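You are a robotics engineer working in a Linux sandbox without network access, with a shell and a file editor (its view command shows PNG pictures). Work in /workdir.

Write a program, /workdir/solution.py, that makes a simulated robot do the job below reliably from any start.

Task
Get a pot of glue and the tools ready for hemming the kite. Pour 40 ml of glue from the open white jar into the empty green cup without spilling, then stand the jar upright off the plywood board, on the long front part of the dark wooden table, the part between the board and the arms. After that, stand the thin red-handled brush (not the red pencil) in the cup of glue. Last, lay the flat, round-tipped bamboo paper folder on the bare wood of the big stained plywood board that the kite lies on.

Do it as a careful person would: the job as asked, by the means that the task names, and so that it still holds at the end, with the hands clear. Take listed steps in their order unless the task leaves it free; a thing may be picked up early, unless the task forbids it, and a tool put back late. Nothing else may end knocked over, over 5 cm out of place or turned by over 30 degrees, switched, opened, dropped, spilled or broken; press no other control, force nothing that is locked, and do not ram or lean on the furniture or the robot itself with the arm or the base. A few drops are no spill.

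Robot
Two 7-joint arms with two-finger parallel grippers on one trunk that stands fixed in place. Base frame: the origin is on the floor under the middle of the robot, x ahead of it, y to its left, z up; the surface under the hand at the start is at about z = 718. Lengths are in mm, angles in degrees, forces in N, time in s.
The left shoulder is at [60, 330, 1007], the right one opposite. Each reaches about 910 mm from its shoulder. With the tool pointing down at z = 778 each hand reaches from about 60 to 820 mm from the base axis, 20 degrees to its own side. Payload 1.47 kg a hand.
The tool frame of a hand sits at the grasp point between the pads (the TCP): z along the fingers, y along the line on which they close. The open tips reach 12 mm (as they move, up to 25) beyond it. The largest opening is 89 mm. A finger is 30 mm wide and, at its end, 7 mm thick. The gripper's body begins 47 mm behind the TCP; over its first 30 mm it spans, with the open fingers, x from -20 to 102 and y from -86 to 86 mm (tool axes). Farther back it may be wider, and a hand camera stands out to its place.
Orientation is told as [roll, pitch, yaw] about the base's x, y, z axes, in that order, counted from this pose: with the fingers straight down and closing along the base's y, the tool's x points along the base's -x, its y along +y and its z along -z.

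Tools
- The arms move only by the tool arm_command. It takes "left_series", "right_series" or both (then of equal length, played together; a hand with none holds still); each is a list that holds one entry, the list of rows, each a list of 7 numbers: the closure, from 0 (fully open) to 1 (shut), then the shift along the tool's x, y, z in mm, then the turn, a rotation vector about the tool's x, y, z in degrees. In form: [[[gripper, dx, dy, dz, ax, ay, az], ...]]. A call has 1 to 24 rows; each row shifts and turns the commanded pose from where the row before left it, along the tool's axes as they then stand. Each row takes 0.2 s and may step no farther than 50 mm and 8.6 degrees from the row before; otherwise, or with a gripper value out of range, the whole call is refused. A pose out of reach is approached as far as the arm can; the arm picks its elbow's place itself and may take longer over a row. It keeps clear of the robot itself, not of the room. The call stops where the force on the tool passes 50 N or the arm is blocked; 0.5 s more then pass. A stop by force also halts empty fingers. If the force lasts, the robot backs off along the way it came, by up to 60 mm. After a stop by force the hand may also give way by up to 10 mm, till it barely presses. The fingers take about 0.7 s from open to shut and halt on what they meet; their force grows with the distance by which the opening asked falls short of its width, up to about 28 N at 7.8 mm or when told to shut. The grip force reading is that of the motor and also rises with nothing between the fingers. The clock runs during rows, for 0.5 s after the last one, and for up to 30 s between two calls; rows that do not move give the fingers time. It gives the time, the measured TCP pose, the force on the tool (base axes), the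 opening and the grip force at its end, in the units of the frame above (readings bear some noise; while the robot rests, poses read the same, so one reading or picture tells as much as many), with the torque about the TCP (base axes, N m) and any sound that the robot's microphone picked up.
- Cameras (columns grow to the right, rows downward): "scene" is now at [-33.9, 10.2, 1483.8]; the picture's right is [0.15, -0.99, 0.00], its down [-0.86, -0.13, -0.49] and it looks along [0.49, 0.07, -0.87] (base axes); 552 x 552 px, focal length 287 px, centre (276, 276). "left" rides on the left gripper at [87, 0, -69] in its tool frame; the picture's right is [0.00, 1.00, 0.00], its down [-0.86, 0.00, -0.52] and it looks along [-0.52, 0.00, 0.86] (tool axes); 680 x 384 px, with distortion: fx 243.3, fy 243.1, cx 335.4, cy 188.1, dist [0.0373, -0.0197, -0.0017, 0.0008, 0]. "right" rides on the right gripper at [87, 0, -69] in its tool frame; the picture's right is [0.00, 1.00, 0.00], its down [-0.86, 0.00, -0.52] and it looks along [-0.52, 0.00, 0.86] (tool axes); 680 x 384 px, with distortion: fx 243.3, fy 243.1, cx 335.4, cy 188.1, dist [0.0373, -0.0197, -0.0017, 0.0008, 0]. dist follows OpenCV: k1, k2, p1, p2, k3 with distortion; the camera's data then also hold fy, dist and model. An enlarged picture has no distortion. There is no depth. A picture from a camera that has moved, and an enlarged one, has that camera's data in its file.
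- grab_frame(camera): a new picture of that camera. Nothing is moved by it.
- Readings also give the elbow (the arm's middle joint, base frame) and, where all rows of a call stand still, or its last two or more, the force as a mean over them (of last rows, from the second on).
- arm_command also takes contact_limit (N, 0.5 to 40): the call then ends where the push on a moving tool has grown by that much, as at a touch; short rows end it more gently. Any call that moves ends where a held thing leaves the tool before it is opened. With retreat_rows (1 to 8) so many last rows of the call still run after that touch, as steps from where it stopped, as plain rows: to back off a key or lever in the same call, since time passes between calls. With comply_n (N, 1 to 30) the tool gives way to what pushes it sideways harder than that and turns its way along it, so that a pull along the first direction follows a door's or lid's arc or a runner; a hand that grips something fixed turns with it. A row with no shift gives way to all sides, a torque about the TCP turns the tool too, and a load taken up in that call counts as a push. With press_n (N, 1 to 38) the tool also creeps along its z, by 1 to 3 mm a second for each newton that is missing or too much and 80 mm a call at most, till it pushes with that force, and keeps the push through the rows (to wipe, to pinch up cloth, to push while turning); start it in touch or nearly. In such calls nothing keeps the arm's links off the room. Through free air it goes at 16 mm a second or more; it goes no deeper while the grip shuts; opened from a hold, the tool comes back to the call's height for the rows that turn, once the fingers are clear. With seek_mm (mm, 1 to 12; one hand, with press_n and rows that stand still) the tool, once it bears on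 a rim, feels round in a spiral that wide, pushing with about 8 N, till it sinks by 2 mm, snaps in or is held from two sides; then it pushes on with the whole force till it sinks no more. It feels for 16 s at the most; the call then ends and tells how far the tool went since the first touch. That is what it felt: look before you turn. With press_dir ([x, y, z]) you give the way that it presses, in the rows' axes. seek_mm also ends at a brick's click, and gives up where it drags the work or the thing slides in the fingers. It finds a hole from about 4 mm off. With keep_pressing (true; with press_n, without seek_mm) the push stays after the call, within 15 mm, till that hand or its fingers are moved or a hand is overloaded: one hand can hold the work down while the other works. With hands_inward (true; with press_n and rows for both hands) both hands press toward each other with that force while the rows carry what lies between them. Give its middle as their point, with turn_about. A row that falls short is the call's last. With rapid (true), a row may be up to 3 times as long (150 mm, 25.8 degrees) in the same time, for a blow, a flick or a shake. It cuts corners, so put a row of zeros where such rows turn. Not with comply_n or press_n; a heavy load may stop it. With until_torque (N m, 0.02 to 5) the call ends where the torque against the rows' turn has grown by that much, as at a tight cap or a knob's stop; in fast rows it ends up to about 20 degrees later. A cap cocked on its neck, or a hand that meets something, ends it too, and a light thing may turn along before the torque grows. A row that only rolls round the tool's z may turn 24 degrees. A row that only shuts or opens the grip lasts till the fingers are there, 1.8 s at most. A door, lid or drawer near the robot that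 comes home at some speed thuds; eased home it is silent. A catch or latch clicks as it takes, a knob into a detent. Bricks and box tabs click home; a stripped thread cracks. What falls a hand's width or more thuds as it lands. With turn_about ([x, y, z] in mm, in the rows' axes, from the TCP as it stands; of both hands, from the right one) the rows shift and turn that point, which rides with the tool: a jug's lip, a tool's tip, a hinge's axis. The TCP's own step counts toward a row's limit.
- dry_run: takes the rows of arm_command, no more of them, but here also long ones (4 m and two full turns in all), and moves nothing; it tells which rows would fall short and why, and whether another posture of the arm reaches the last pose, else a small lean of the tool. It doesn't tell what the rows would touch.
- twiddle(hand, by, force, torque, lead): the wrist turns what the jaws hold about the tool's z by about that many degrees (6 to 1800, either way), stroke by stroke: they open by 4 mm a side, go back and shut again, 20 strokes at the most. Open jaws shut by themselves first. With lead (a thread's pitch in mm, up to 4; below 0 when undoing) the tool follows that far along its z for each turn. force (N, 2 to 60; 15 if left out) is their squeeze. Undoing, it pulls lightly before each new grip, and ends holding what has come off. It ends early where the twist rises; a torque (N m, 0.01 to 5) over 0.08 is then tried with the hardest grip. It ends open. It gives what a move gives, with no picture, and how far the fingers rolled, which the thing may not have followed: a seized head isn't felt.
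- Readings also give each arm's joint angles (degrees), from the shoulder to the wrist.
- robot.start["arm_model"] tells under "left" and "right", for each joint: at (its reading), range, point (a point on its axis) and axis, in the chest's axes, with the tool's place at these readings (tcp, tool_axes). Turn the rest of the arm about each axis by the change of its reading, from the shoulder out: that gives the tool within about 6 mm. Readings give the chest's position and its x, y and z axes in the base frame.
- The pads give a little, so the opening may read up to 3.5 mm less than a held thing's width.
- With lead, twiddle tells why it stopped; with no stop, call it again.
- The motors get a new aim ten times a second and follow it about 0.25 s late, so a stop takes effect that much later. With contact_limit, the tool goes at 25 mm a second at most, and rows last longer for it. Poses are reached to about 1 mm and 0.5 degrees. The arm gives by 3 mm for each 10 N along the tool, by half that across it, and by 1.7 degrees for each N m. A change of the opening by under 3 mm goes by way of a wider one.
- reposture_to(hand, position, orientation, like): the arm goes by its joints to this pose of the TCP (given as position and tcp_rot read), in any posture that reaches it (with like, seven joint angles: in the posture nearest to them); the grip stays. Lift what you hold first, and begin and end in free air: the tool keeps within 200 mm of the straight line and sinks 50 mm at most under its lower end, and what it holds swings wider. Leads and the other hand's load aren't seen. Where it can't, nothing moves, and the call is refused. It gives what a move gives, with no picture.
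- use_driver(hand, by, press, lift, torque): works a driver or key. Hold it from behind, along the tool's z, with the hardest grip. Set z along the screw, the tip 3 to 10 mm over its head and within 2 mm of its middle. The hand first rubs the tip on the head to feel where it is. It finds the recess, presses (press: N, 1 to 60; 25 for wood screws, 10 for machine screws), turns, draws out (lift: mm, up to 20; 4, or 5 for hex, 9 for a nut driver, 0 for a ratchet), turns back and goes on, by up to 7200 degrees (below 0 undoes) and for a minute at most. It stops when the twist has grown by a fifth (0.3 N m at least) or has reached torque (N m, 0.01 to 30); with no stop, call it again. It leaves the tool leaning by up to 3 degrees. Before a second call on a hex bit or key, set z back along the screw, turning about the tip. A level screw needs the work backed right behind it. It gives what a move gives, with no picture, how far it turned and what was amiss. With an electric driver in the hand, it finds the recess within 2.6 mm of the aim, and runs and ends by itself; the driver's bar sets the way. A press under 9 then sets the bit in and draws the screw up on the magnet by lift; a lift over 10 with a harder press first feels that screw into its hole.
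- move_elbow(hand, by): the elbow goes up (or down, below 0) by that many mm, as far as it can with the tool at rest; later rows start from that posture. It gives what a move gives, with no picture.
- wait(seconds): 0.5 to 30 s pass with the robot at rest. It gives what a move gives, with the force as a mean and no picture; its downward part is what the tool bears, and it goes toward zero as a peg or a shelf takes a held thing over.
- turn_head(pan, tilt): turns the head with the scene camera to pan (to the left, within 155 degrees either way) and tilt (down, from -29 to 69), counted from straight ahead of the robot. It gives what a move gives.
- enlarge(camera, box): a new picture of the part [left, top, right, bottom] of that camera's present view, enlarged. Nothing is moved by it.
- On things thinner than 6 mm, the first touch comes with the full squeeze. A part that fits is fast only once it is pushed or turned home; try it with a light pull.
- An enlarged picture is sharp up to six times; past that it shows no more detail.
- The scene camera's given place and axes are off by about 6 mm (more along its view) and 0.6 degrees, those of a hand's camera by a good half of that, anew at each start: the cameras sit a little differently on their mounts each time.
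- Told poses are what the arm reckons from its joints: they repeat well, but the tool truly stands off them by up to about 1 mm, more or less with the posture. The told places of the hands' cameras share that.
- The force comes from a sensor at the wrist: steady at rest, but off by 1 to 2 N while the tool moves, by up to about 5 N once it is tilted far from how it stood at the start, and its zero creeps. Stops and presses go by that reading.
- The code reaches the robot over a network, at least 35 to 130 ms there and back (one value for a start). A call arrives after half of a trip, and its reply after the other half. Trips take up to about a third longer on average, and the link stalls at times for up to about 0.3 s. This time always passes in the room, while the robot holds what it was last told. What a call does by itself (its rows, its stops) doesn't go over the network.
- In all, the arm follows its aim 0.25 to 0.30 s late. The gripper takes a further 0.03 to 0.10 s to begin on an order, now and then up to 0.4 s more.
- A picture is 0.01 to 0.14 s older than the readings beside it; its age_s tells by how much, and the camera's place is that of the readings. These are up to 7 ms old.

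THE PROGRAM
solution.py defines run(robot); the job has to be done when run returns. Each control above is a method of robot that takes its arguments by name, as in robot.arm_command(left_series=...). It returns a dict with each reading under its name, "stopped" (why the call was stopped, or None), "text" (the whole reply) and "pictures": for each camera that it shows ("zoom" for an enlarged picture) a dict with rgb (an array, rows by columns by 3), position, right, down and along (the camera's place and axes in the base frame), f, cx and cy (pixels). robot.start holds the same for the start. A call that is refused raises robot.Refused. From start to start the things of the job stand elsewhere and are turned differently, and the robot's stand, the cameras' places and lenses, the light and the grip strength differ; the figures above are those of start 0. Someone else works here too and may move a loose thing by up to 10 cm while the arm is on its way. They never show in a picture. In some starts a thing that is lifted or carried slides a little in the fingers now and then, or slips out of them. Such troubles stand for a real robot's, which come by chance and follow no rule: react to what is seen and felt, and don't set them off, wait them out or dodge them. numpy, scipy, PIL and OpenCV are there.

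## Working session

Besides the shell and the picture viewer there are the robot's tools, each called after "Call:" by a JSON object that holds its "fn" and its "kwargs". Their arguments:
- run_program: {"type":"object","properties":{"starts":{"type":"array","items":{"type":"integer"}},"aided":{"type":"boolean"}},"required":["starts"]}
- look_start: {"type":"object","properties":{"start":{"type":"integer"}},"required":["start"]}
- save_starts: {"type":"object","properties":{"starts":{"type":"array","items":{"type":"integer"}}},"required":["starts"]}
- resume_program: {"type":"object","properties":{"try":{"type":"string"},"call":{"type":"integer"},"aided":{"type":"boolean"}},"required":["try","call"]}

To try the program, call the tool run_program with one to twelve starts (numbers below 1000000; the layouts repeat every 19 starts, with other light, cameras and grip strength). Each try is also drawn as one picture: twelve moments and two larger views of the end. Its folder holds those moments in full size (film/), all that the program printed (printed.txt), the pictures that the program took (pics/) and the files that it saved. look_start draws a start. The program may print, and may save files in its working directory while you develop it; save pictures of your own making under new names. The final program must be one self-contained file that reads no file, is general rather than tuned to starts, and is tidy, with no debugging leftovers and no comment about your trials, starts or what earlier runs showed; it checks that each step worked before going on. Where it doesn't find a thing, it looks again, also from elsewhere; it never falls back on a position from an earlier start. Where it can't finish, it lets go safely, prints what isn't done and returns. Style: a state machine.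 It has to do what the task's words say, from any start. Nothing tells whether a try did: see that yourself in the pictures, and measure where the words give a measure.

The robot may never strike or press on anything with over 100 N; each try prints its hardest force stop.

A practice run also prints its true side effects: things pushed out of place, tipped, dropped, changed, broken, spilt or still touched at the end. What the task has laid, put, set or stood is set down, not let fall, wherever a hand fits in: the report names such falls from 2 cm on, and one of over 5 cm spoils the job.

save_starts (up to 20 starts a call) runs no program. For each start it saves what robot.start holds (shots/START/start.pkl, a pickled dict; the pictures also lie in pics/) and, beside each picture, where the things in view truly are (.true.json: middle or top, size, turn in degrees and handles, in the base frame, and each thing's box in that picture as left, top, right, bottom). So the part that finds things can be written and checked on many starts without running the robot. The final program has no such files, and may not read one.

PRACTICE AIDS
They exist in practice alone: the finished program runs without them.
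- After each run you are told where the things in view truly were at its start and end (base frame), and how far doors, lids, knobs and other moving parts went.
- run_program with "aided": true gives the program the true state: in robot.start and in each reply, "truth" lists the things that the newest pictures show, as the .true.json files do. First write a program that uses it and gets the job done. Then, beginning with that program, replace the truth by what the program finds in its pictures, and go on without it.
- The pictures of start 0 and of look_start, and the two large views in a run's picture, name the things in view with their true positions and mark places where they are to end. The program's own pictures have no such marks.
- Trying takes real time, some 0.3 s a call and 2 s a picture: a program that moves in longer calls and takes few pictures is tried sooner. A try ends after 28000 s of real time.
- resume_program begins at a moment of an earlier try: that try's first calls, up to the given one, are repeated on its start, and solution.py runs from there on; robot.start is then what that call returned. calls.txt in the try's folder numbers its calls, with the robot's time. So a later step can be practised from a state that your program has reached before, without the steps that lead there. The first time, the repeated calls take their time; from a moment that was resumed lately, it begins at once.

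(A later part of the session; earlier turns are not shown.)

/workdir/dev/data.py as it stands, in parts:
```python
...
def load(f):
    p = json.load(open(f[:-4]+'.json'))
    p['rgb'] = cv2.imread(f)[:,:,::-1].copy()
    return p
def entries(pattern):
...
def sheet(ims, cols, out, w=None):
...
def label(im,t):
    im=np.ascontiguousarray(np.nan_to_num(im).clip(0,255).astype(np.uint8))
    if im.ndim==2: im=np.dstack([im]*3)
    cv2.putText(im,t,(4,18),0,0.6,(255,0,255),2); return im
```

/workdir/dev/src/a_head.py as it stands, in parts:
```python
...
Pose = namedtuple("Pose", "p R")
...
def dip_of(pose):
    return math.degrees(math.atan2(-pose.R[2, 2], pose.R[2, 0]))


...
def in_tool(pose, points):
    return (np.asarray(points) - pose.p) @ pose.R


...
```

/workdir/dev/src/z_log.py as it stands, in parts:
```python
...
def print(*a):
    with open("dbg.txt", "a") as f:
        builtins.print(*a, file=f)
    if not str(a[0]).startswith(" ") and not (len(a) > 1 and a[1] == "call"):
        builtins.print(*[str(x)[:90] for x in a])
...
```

```bash
cd /workdir; head -42 runs/014_start25/dbg.txt | cut -c1-220 | tail -34; for s in 15 30 36 14; do echo == $s; grep -v "glimpse\|level\|^POUR\|confirm\|changed by as\|mouth" runs/014_start$s/dbg.txt | cut -c1-170 | tail -n +7; done
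```

```text
   moved 20 TAKE_JAR jar [817.0, -104.0, 766.0] -58.0 -> [815.0, -101.0, 766.0] -56.0 0
   mouth error [ 3.  -2.7 -9.9] jar [-113.3   -0.5   40.4]
BRING_JAR call 22 t 27.2 cpu 3 right [6, 51, 7, 74, 94, 36, -120] w 65.5
   confirm 29 cup [-4.5  2.7]
   confirm 31 cup [-3.5  1.6]
   confirm 34 cup [-3.6  1.3]
   level 35 BRING_JAR tilt -3.0 true 50 ml 0.0 True hold [ 9.  -0.5 -2.9] 17.8
POUR call 35 t 36.8 cpu 3 right [12, 8, 14, 126, 11, 45, -87] w 65.5
   level 40 POUR tilt 78.0 true 66 ml 0.0 True hold [ 9.  -0.5 -2.9] 17.8
POUR call 40 t 42.1 cpu 4 right [19, 11, 13, 122, -10, 49, -65] w 65.5
   level 44 POUR tilt 84.0 true 72 ml 0.0 True hold [ 9.  -0.5 -2.9] 17.8
POUR call 44 t 48.0 cpu 4 right [22, 13, 13, 120, -18, 53, -58] w 65.5
   level 48 POUR tilt 90.0 true 78 ml 10.2 True hold [ 9.  -0.5 -2.9] 17.8
POUR call 48 t 55.0 cpu 4 right [26, 15, 12, 117, -24, 58, -52] w 65.5
   level 52 POUR tilt 96.0 true 84 ml 23.8 True hold [ 9.  -0.5 -2.9] 17.8
POUR call 52 t 61.8 cpu 4 right [29, 18, 12, 114, -28, 63, -48] w 65.5
   level 56 POUR tilt 100.2 true 88 ml 23.8 False hold [ 9.  -0.5 -2.9] 17.8
CHECK_LEVEL call 56 t 68.3 cpu 4 right [31, 20, 12, 112, -32, 66, -45] w 65.5
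   level 59 CHECK_LEVEL tilt 100.2 true 50 ml 34.9 True hold [ 9.  -0.5 -2.9] 17.8
POUR call 59 t 73.5 cpu 4 right [11, 8, 15, 126, 12, 45, -87] w 65.5
   level 64 POUR tilt 98.9 true 87 ml 34.9 False hold [ 16.1  -3.6 -16.4] 45.4
CHECK_LEVEL call 64 t 84.0 cpu 4 right [31, 21, 12, 111, -32, 68, -44] w 65.5
   level 67 CHECK_LEVEL tilt 98.9 true 75 ml 36.2 True hold [ 16.1  -3.6 -16.4] 45.4
POUR call 67 t 87.8 cpu 4 right [23, 13, 12, 119, -23, 57, -56] w 65.5
   level 72 POUR tilt 100.3 true 113 ml 36.2 False hold [ 16.1  -3.6 -16.4] 45.4
CHECK_LEVEL call 72 t 98.1 cpu 4 right [42, 34, 9, 98, -46, 91, -35] w 65.5
   level 75 CHECK_LEVEL tilt 100.3 true 75 ml 83.5 True hold [ 16.1  -3.6 -16.4] 45.4
SET_JAR_DOWN call 77 t 108.7 cpu 4 right [1, 9, 10, 124, 50, 63, -124] w 65.5
   stop 80 arm_command stopped in row 9 (right hand): the held thing left the tool; the commanded  [412.2, 59.8, 911.1] [-0.6, 2.3, 0.0]
    80 heard: thud
SET_JAR_DOWN: the right arm was stopped: stopped in row 9 (right hand): the held thing left the tool; the commanded pose is now the measured one
RECOVER call 80 t 111.3 cpu 5 right [12, 10, 21, 126, 66, 49, -120] w 0.0
SURVEY call 81 t 112.5 cpu 5 right [12, 4, 20, 124, 62, 54, -113] w 0.0
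   moved 84 SURVEY jar [482.0, -112.0, 878.0] -1.0 -> [465.0, 121.0, 752.0] -45.0 90
== 15
   moved 75 SURVEY jar [449.0, 223.0, 810.0] -21.0 -> [450.0, 224.0, 764.0] -21.0 0
TAKE_BRUSH call 81 t 97.2 cpu 7 right [-26, 1, -19, 98, 0, 82, -45] w 88.8
   moved 88 TAKE_BRUSH brush [682.0, 33.0, 723.0] -80.0 -> [615.0, 10.0, 723.0] -71.0 4
TAKE_BRUSH: the brush does not show where it was
RECOVER call 88 t 109.4 cpu 7 left [23, 49, -2, 75, 2, 56, 120] w 37.7
SURVEY call 90 t 113.0 cpu 7 left [23, 41, -3, 60, 2, 79, 120] w 37.7
TAKE_BRUSH call 120 t 154.7 cpu 10 left [-40, 0, -5, 98, 0, 82, -45] w 37.7
BRING_BRUSH call 134 t 176.8 cpu 12 left [29, 37, -3, 95, 2, 48, 134] w 6.9
   brush 135 [-140.7    0.    21.3] -0.5
   head [ 3.4 -3.8  0. ]
STAND_BRUSH call 140 t 186.5 cpu 12 left [-53, 39, 71, 121, 5, 36, -84] w 6.9
   brush 141 [-138.9    0.    19.6] -1.2
   brush 143 [-138.8    0.    20.1] -1.0
SURVEY call 147 t 198.7 cpu 12 left [-51, 56, 81, 119, 16, 28, -91] w 37.9
   moved 150 SURVEY brush [553.0, -42.0, 917.0] 90.0 -> [556.0, -48.0, 793.0] 92.0 54
TAKE_FOLDER call 155 t 202.3 cpu 14 left [-50, 1, 4, 98, 0, 82, -45] w 37.9
LAY_FOLDER call 168 t 223.4 cpu 15 right [43, -7, 4, 161, 1, 26, 24] w 22.0
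SURVEY call 176 t 239.7 cpu 15 right [14, 31, -8, 76, 4, 73, -84] w 50.0
   moved 179 SURVEY folder [280.0, -97.0, 721.0] 22.0 -> [674.0, -237.0, 723.0] 90.0 0
All done; the cup holds about 41 ml of glue.
END t 243.5
== 30
SURVEY call 64 t 76.9 cpu 4 right [20, 2, 22, 132, 95, 41, -126] w 88.8
   moved 67 SURVEY jar [385.0, 189.0, 811.0] -12.0 -> [385.0, 187.0, 764.0] -12.0 0
TAKE_BRUSH call 73 t 80.6 cpu 7 right [-23, 0, -22, 98, 0, 82, -45] w 88.8
BRING_BRUSH call 86 t 101.7 cpu 7 right [16, 32, -2, 105, 2, 44, 124] w 6.9
   brush 87 [-136.     0.    18.3] -1.8
   stop 89 arm_command stopped in row 24 (right hand): the held thing left the tool; the commanded [572.7, -267.7, 787.5] [-0.3, -0.4, 0.2]
BRING_BRUSH: the right arm was stopped: stopped in row 24 (right hand): the held thing left the tool; the commanded pose is now the measured one
RECOVER call 89 t 107.5 cpu 7 right [-18, 26, 26, 118, -17, 38, -23] w 0.0
SURVEY call 91 t 110.9 cpu 7 right [-21, 10, 30, 108, -5, 63, -31] w 0.0
   moved 94 SURVEY brush [630.0, -150.0, 766.0] 68.0 -> [541.0, -312.0, 722.0] -139.0 179
TAKE_BRUSH call 100 t 113.5 cpu 9 right [-47, 0, 2, 98, 0, 82, -45] w 0.0
BRING_BRUSH call 113 t 131.9 cpu 10 right [4, 25, 1, 115, -1, 39, -34] w 6.9
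   brush 114 [-139.6    0.    21.9] -0.2
   head [1.1 6.6 0. ]
STAND_BRUSH call 119 t 137.6 cpu 10 right [-26, 22, 34, 113, 33, 59, -118] w 6.9
   brush 120 [-138.7    0.    20.7] -0.7
   brush 122 [-137.7    0.    20.7] -0.7
SURVEY call 126 t 149.3 cpu 10 right [-27, 22, 41, 113, 56, 68, -124] w 38.0
   moved 129 SURVEY brush [501.0, 5.0, 914.0] -75.0 -> [497.0, 9.0, 793.0] -74.0 126
TAKE_FOLDER call 134 t 153.5 cpu 12 right [-45, 0, 0, 98, 0, 82, -45] w 38.0
LAY_FOLDER call 147 t 173.9 cpu 13 right [44, -23, -1, 174, -1, 28, -97] w 22.1
SURVEY call 155 t 189.2 cpu 13 right [18, 31, -14, 77, 7, 72, -86] w 49.9
   moved 158 SURVEY folder [239.0, -169.0, 721.0] -41.0 -> [674.0, -245.0, 723.0] -90.0 0
All done; the cup holds about 42 ml of glue.
END t 192.3
== 36
SURVEY call 72 t 93.6 cpu 4 right [21, 53, 21, 63, 51, 84, -112] w 88.8
   moved 75 SURVEY jar [415.0, 257.0, 809.0] -105.0 -> [417.0, 255.0, 764.0] -99.0 0
TAKE_BRUSH call 81 t 97.7 cpu 7 right [-43, 1, -2, 98, 0, 82, -45] w 88.8
BRING_BRUSH call 94 t 119.7 cpu 7 right [18, 39, -1, 91, 1, 49, 94] w 6.8
   brush 95 [-139.4    0.    23.1] 0.2
   stop 98 arm_command stopped in row 16 (right hand): the held thing left the tool; the commanded [535.1, -132.1, 861.3] [-0.1, -0.2, 0.2]
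BRING_BRUSH: the right arm was stopped: stopped in row 16 (right hand): the held thing left the tool; the commanded pose is now the measured one
RECOVER call 98 t 129.2 cpu 7 right [-40, 31, 57, 115, 5, 49, -98] w 0.0
SURVEY call 100 t 131.9 cpu 7 right [-47, 23, 64, 108, 10, 64, -99] w 0.0
   moved 103 SURVEY brush [632.0, -94.0, 766.0] 103.0 -> [564.0, -148.0, 721.0] -68.0 100
TAKE_BRUSH call 111 t 135.3 cpu 10 right [-50, 1, 5, 98, 0, 82, -45] w 0.0
BRING_BRUSH call 124 t 155.7 cpu 10 right [19, 27, 2, 113, 16, 41, -102] w 6.8
   brush 125 [-138.3    0.     1.1] -8.8
   head [ 3.3 -2.5  0. ]
STAND_BRUSH call 130 t 161.0 cpu 10 right [-3, 24, 9, 109, 48, 70, -128] w 6.8
   brush 131 [-136.4    0.     1.6] -8.7
   brush 133 [-135.5    0.     2.7] -8.3
SURVEY call 137 t 173.4 cpu 10 right [-5, 23, 16, 110, 66, 80, -131] w 38.0
   moved 140 SURVEY brush [483.0, 29.0, 914.0] -66.0 -> [480.0, 37.0, 796.0] -69.0 88
TAKE_FOLDER call 145 t 177.8 cpu 12 right [-37, 0, -8, 98, 0, 82, -45] w 38.0
LAY_FOLDER call 158 t 199.1 cpu 13 right [34, -3, 1, 156, 0, 27, -82] w 22.0
   stop 160 arm_command stopped in row 7 (right hand): the held thing left the tool; the commanded  [418.1, -165.2, 785.7] [0.3, -0.7, 0.1]
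LAY_FOLDER: the right arm was stopped: stopped in row 7 (right hand): the held thing left the tool; the commanded pose is now the measured one
RECOVER call 160 t 201.2 cpu 13 right [28, 6, -4, 145, 1, 29, -86] w 0.0
SURVEY call 162 t 204.7 cpu 13 right [28, -14, -3, 133, 0, 61, -85] w 0.0
   moved 165 SURVEY folder [338.0, -138.0, 721.0] 117.0 -> [407.0, -157.0, 721.0] 115.0 0
TAKE_FOLDER call 170 t 208.1 cpu 16 right [-34, 0, -11, 98, 0, 82, -45] w 0.0
LAY_FOLDER call 183 t 229.9 cpu 17 right [25, 4, 1, 147, 0, 29, -90] w 22.0
SURVEY call 191 t 243.6 cpu 17 right [14, 31, -8, 77, 4, 73, -84] w 50.0
   moved 194 SURVEY folder [407.0, -157.0, 721.0] 115.0 -> [673.0, -236.0, 723.0] 90.0 0
All done; the cup holds about 40 ml of glue.
END t 247.6
== 14
SET_JAR_DOWN call 73 t 98.1 cpu 4 right [5, 16, 13, 132, 61, 78, -147] w 65.5
SURVEY call 84 t 112.0 cpu 4 right [26, 51, 24, 66, 39, 102, -121] w 88.9
   moved 87 SURVEY jar [256.0, 191.0, 807.0] -93.0 -> [255.0, 191.0, 764.0] -93.0 0
TAKE_BRUSH call 93 t 116.1 cpu 7 right [-40, 0, -5, 98, 0, 82, -45] w 88.9
BRING_BRUSH call 106 t 137.6 cpu 7 right [13, 32, -1, 104, 1, 44, 110] w 6.6
   brush 107 [-140.3    0.    23.7] 0.5
   stop 109 arm_command stopped in row 24 (right hand): the held thing left the tool; the commanded [488.1, -190.5, 787.3] [0.2, 0.1, 0.2]
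BRING_BRUSH: the right arm was stopped: stopped in row 24 (right hand): the held thing left the tool; the commanded pose is now the measured one
RECOVER call 109 t 143.1 cpu 7 right [-8, 16, 26, 132, -12, 34, -20] w 0.0
SURVEY call 111 t 146.5 cpu 7 right [-10, -3, 28, 122, 2, 62, -30] w 0.0
   moved 114 SURVEY brush [627.0, -157.0, 766.0] 81.0 -> [450.0, -233.0, 721.0] -137.0 0
TAKE_BRUSH call 120 t 149.0 cpu 10 right [-38, 0, -7, 98, 0, 82, -45] w 0.0
BRING_BRUSH call 133 t 167.8 cpu 10 right [15, 15, 3, 132, -2, 33, -24] w 6.6
   brush 134 [-142.3    0.    23.7] 0.5
   head [-6.1  1.9  0. ]
STAND_BRUSH call 139 t 173.4 cpu 10 right [3, 0, 9, 135, 42, 66, -133] w 6.6
   brush 140 [-142.3    0.    23.7] 0.5
   brush 142 [-140.3    0.    23.7] 0.5
SURVEY call 146 t 185.5 cpu 10 right [6, -1, 10, 135, 61, 82, -135] w 37.8
   moved 149 SURVEY brush [313.0, 6.0, 913.0] -58.0 -> [312.0, 12.0, 794.0] -61.0 54
TAKE_FOLDER call 154 t 189.1 cpu 12 right [-24, 0, -21, 98, 0, 82, -45] w 37.8
LAY_FOLDER call 167 t 221.9 cpu 23 left [72, 35, 0, 99, 0, 46, 151] w 21.8
SURVEY call 175 t 237.8 cpu 23 left [33, 54, -8, 38, 6, 89, 118] w 49.9
   moved 178 SURVEY folder [230.0, -267.0, 721.0] 78.0 -> [654.0, -51.0, 723.0] 90.0 0
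All done; the cup holds about 41 ml of glue.
END t 242.8
```

```bash
cd /workdir; cat > dev/j1.py <<'E'
import sys; sys.path.insert(0,'/workdir/dev')
from data import *
exec(''.join(open('/workdir/dev/src/'+n+'.py').read() for n in ('a_head','b_see')))
ims=[]
lo,hi=int(sys.argv[2]),int(sys.argv[3])
for e in entries(sys.argv[1]):
    if lo<=e['n']<=hi and e['camera']!='scene' and e['truth']['jar']:
        pose=Pose(np.array(e['p']),np.array(e['R'])); t=e['truth']['jar']
        c=in_tool(pose,t['centre'])
        print(e['n'],e['state'],'centre in tool',c.round(1),'tilt',t['tilt'],'dip',round(dip_of(pose),1),'jar dip',round(dip_of(pose)-t['tilt']),'w',e['opening'],'t',e['time'])
        im=load(e['file'])['rgb']; s=300/max(im.shape[:2]); ims.append(label(cv2.resize(im,None,fx=s,fy=s,interpolation=cv2.INTER_AREA),str(e['n'])))
sheet(ims[:20],5,'/workdir/pics/m.png')
E
python3 dev/j1.py 014_start25 14 79; sed -n 17,30p runs/014_start25/calls.txt | tr '\n' ';'
```

```text
15 TAKE_JAR centre in tool [ 8.3  4.3 77.2] tilt 0 dip 22.2 jar dip 22 w 88.8 t 17.4
17 TAKE_JAR centre in tool [ 6.   2.1 41. ] tilt 0 dip 21.8 jar dip 22 w 88.8 t 19.6
20 TAKE_JAR centre in tool [ 7.6 -0.6 -7.1] tilt 0 dip 22.0 jar dip 22 w 66.4 t 23.6
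23 BRING_JAR centre in tool [-31.7  -0.3  10.2] tilt 1 dip 22.1 jar dip 21 w 65.5 t 27.2
26 BRING_JAR centre in tool [-31.3  -0.2  11.1] tilt 4 dip 18.0 jar dip 14 w 65.5 t 30.9
28 BRING_JAR centre in tool [-31.4   1.   11.6] tilt 46 dip 72.4 jar dip 26 w 65.5 t 33.9
29 BRING_JAR centre in tool [-31.5   0.   12.7] tilt 46 dip 72.4 jar dip 26 w 65.5 t 33.9
31 BRING_JAR centre in tool [-31.5   0.2  13.3] tilt 50 dip 79.8 jar dip 30 w 65.5 t 35.5
33 BRING_JAR centre in tool [-31.3  -0.4  14.3] tilt 50 dip 79.9 jar dip 30 w 65.5 t 36.8
34 BRING_JAR centre in tool [-31.3  -0.4  14.3] tilt 50 dip 79.9 jar dip 30 w 65.5 t 36.8
35 BRING_JAR centre in tool [-31.5   0.6  14.3] tilt 50 dip 79.9 jar dip 30 w 65.5 t 36.8
39 POUR centre in tool [-31.8   0.5  14.2] tilt 66 dip 95.7 jar dip 30 w 65.5 t 42.1
40 POUR centre in tool [-31.8   0.5  14.2] tilt 66 dip 95.7 jar dip 30 w 65.5 t 42.1
43 POUR centre in tool [-31.4   0.5  14. ] tilt 72 dip 101.7 jar dip 30 w 65.5 t 48.0
44 POUR centre in tool [-31.4   0.5  14. ] tilt 72 dip 101.7 jar dip 30 w 65.5 t 48.0
47 POUR centre in tool [-31.5   0.5  14. ] tilt 78 dip 108.0 jar dip 30 w 65.5 t 55.0
48 POUR centre in tool [-31.5   0.5  14. ] tilt 78 dip 108.0 jar dip 30 w 65.5 t 55.0
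51 POUR centre in tool [-31.6   0.3  13.9] tilt 84 dip 113.4 jar dip 29 w 65.5 t 61.8
52 POUR centre in tool [-31.6   0.3  13.9] tilt 84 dip 113.4 jar dip 29 w 65.5 t 61.8
55 POUR centre in tool [-31.5  -0.5  14.3] tilt 88 dip 118.2 jar dip 30 w 65.5 t 68.3
56 POUR centre in tool [-31.5  -0.5  14.3] tilt 88 dip 118.2 jar dip 30 w 65.5 t 68.3
59 CHECK_LEVEL centre in tool [-31.5  -0.   14.2] tilt 50 dip 79.7 jar dip 30 w 65.5 t 73.5
63 POUR centre in tool [-31.1  -0.2  14.7] tilt 87 dip 119.4 jar dip 32 w 65.5 t 84.0
64 POUR centre in tool [-31.1  -0.2  14.7] tilt 87 dip 119.4 jar dip 32 w 65.5 t 84.0
67 CHECK_LEVEL centre in tool [-31.5   0.2  15.2] tilt 75 dip 107.5 jar dip 32 w 65.5 t 87.8
71 POUR centre in tool [-31.5   0.3  14.7] tilt 113 dip 145.7 jar dip 33 w 65.5 t 98.1
72 POUR centre in tool [-31.5   0.3  14.7] tilt 113 dip 145.7 jar dip 33 w 65.5 t 98.1
75 CHECK_LEVEL centre in tool [-31.9   0.7  15. ] tilt 75 dip 107.7 jar dip 33 w 65.5 t 103.3
78 SET_JAR_DOWN centre in tool [-31.    0.1  15.1] tilt 13 dip 45.3 jar dip 32 w 65.5 t 108.7
17 19.7 s enlarge;18 22.4 s arm_command;19 23.6 s arm_command;20 23.7 s enlarge;21 25.0 s arm_command;22 27.2 s arm_command;23 27.3 s enlarge;24 27.5 s dry_run;25 30.9 s arm_command;26 31.0 s enlarge;27 33.9 s arm_command;28 34.0 s enlarge;29 34.2 s enlarge;30 35.5 s arm_command;
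```

View /workdir/pics/m.png

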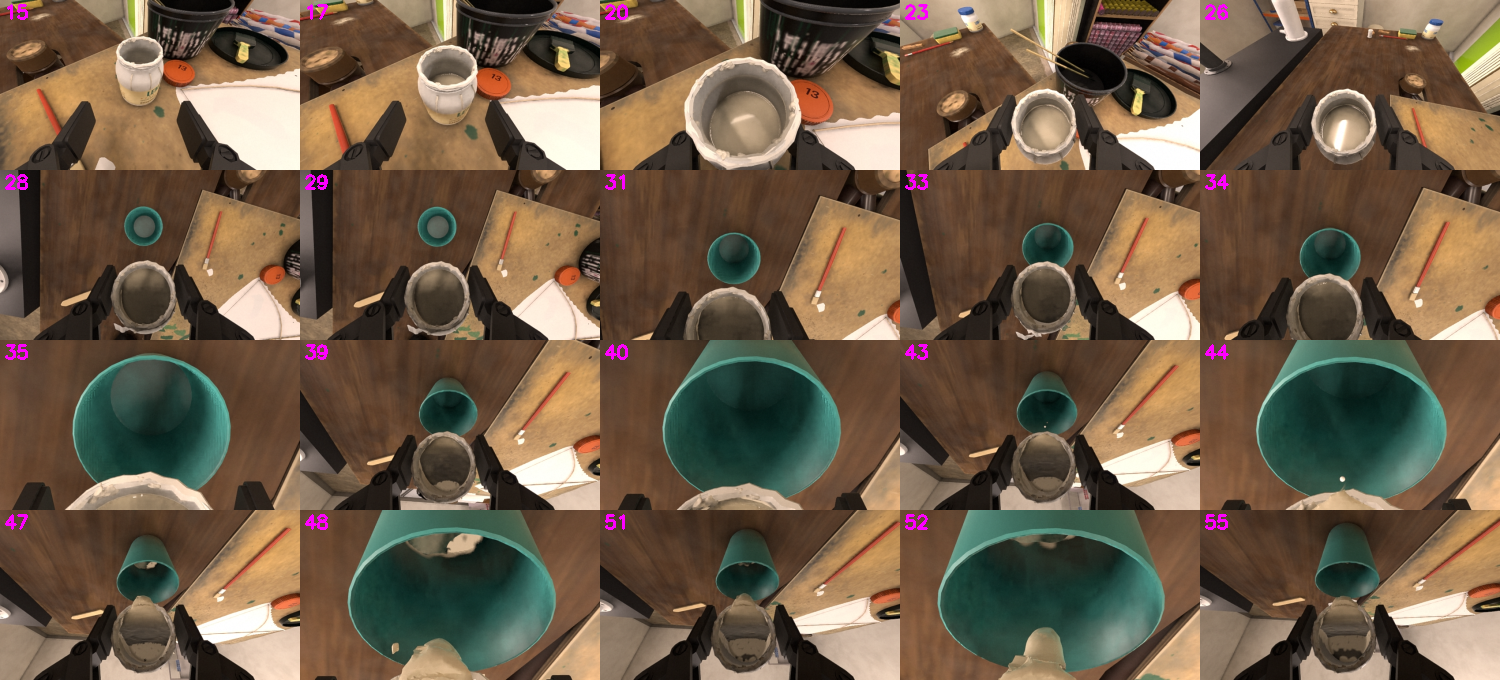

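```bash
cd /workdir; cat > dev/j2.py <<'E'
import sys; sys.path.insert(0,'/workdir/dev')
from data import *
exec(''.join(open('/workdir/dev/src/'+n+'.py').read() for n in ('a_head','b_see')))
last=None
for e in entries(sys.argv[1]):
    if e['camera']!='scene' and e['truth']['jar'] and 50<e['opening']<73 and e['state'] in ('TAKE_JAR','BRING_JAR','POUR','CHECK_LEVEL','SET_JAR_DOWN','RECOVER'):
        pose=Pose(np.array(e['p']),np.array(e['R'])); t=e['truth']['jar']
        c=in_tool(pose,t['centre']); d=dip_of(pose)-t['tilt']
        if e['run']!=last: print('\n',e['run'],end=': '); last=e['run']; c0=None
        if c0 is None or np.linalg.norm(c-c0)>3 or (abs(d-d0)>3 and t['tilt']>8): print(f"n{e['n']} {e['state'][:6]} ({c[0]:.0f},{c[2]:.0f}) d{d:.0f} t{t['tilt']}",end=' | '); c0=c; d0=d
E
python3 dev/j2.py '01[0-4]*'
```

```text
 010_start20: n18 TAKE_J (4,1) d22 t0 | 
 010_start21: n18 TAKE_J (3,0) d22 t0 | 
 010_start23: n18 TAKE_J (3,1) d22 t0 | 
 010_start24: n18 TAKE_J (3,1) d22 t0 | 
 010_start25: n18 TAKE_J (3,2) d22 t0 | 
 010_start26: n18 TAKE_J (4,0) d22 t0 | 
 010_start28: n18 TAKE_J (3,-0) d22 t0 | 
 010_start30: n18 TAKE_J (3,-0) d22 t0 | n21 POUR (-11,5) d22 t0 | 
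 010_start32: n18 TAKE_J (3,0) d22 t0 | 
 010_start33: n18 TAKE_J (4,0) d22 t0 | 
 010_start36: n18 TAKE_J (4,1) d22 t0 | n43 POUR (-10,6) d22 t0 | n45 POUR (-19,8) d29 t48 | n52 SET_JA (-22,9) d12 t10 | n92 SET_JA (-26,6) d19 t3 | 
 010_start37: n18 TAKE_J (3,0) d22 t0 | 
 012_start0: n18 TAKE_J (8,-2) d22 t0 | 
 012_start10: n18 TAKE_J (9,-3) d22 t0 | n51 POUR (8,-0) d22 t90 | n86 SET_JA (10,-3) d22 t0 | 
 012_start21: n18 TAKE_J (9,-3) d22 t0 | 
 012_start3: n18 TAKE_J (10,-2) d22 t0 | 
 013_start0: n20 TAKE_J (7,-7) d22 t0 | 
 013_start3: n20 TAKE_J (7,-5) d22 t0 | 
 014_start14: n20 TAKE_J (9,-4) d22 t0 | n74 SET_JA (6,-1) d21 t1 | 
 014_start15: n20 TAKE_J (8,-5) d22 t0 | n31 BRING_ (9,-2) d22 t62 | 
 014_start25: n20 TAKE_J (8,-7) d22 t0 | n23 BRING_ (-32,10) d21 t1 | n28 BRING_ (-31,12) d26 t46 | n31 BRING_ (-32,13) d30 t50 | 
 014_start3: n20 TAKE_J (9,-7) d22 t0 | 
 014_start30: n20 TAKE_J (8,-4) d22 t0 | n28 BRING_ (4,-4) d26 t51 | 
 014_start36: n20 TAKE_J (10,-1) d22 t0 | 
```

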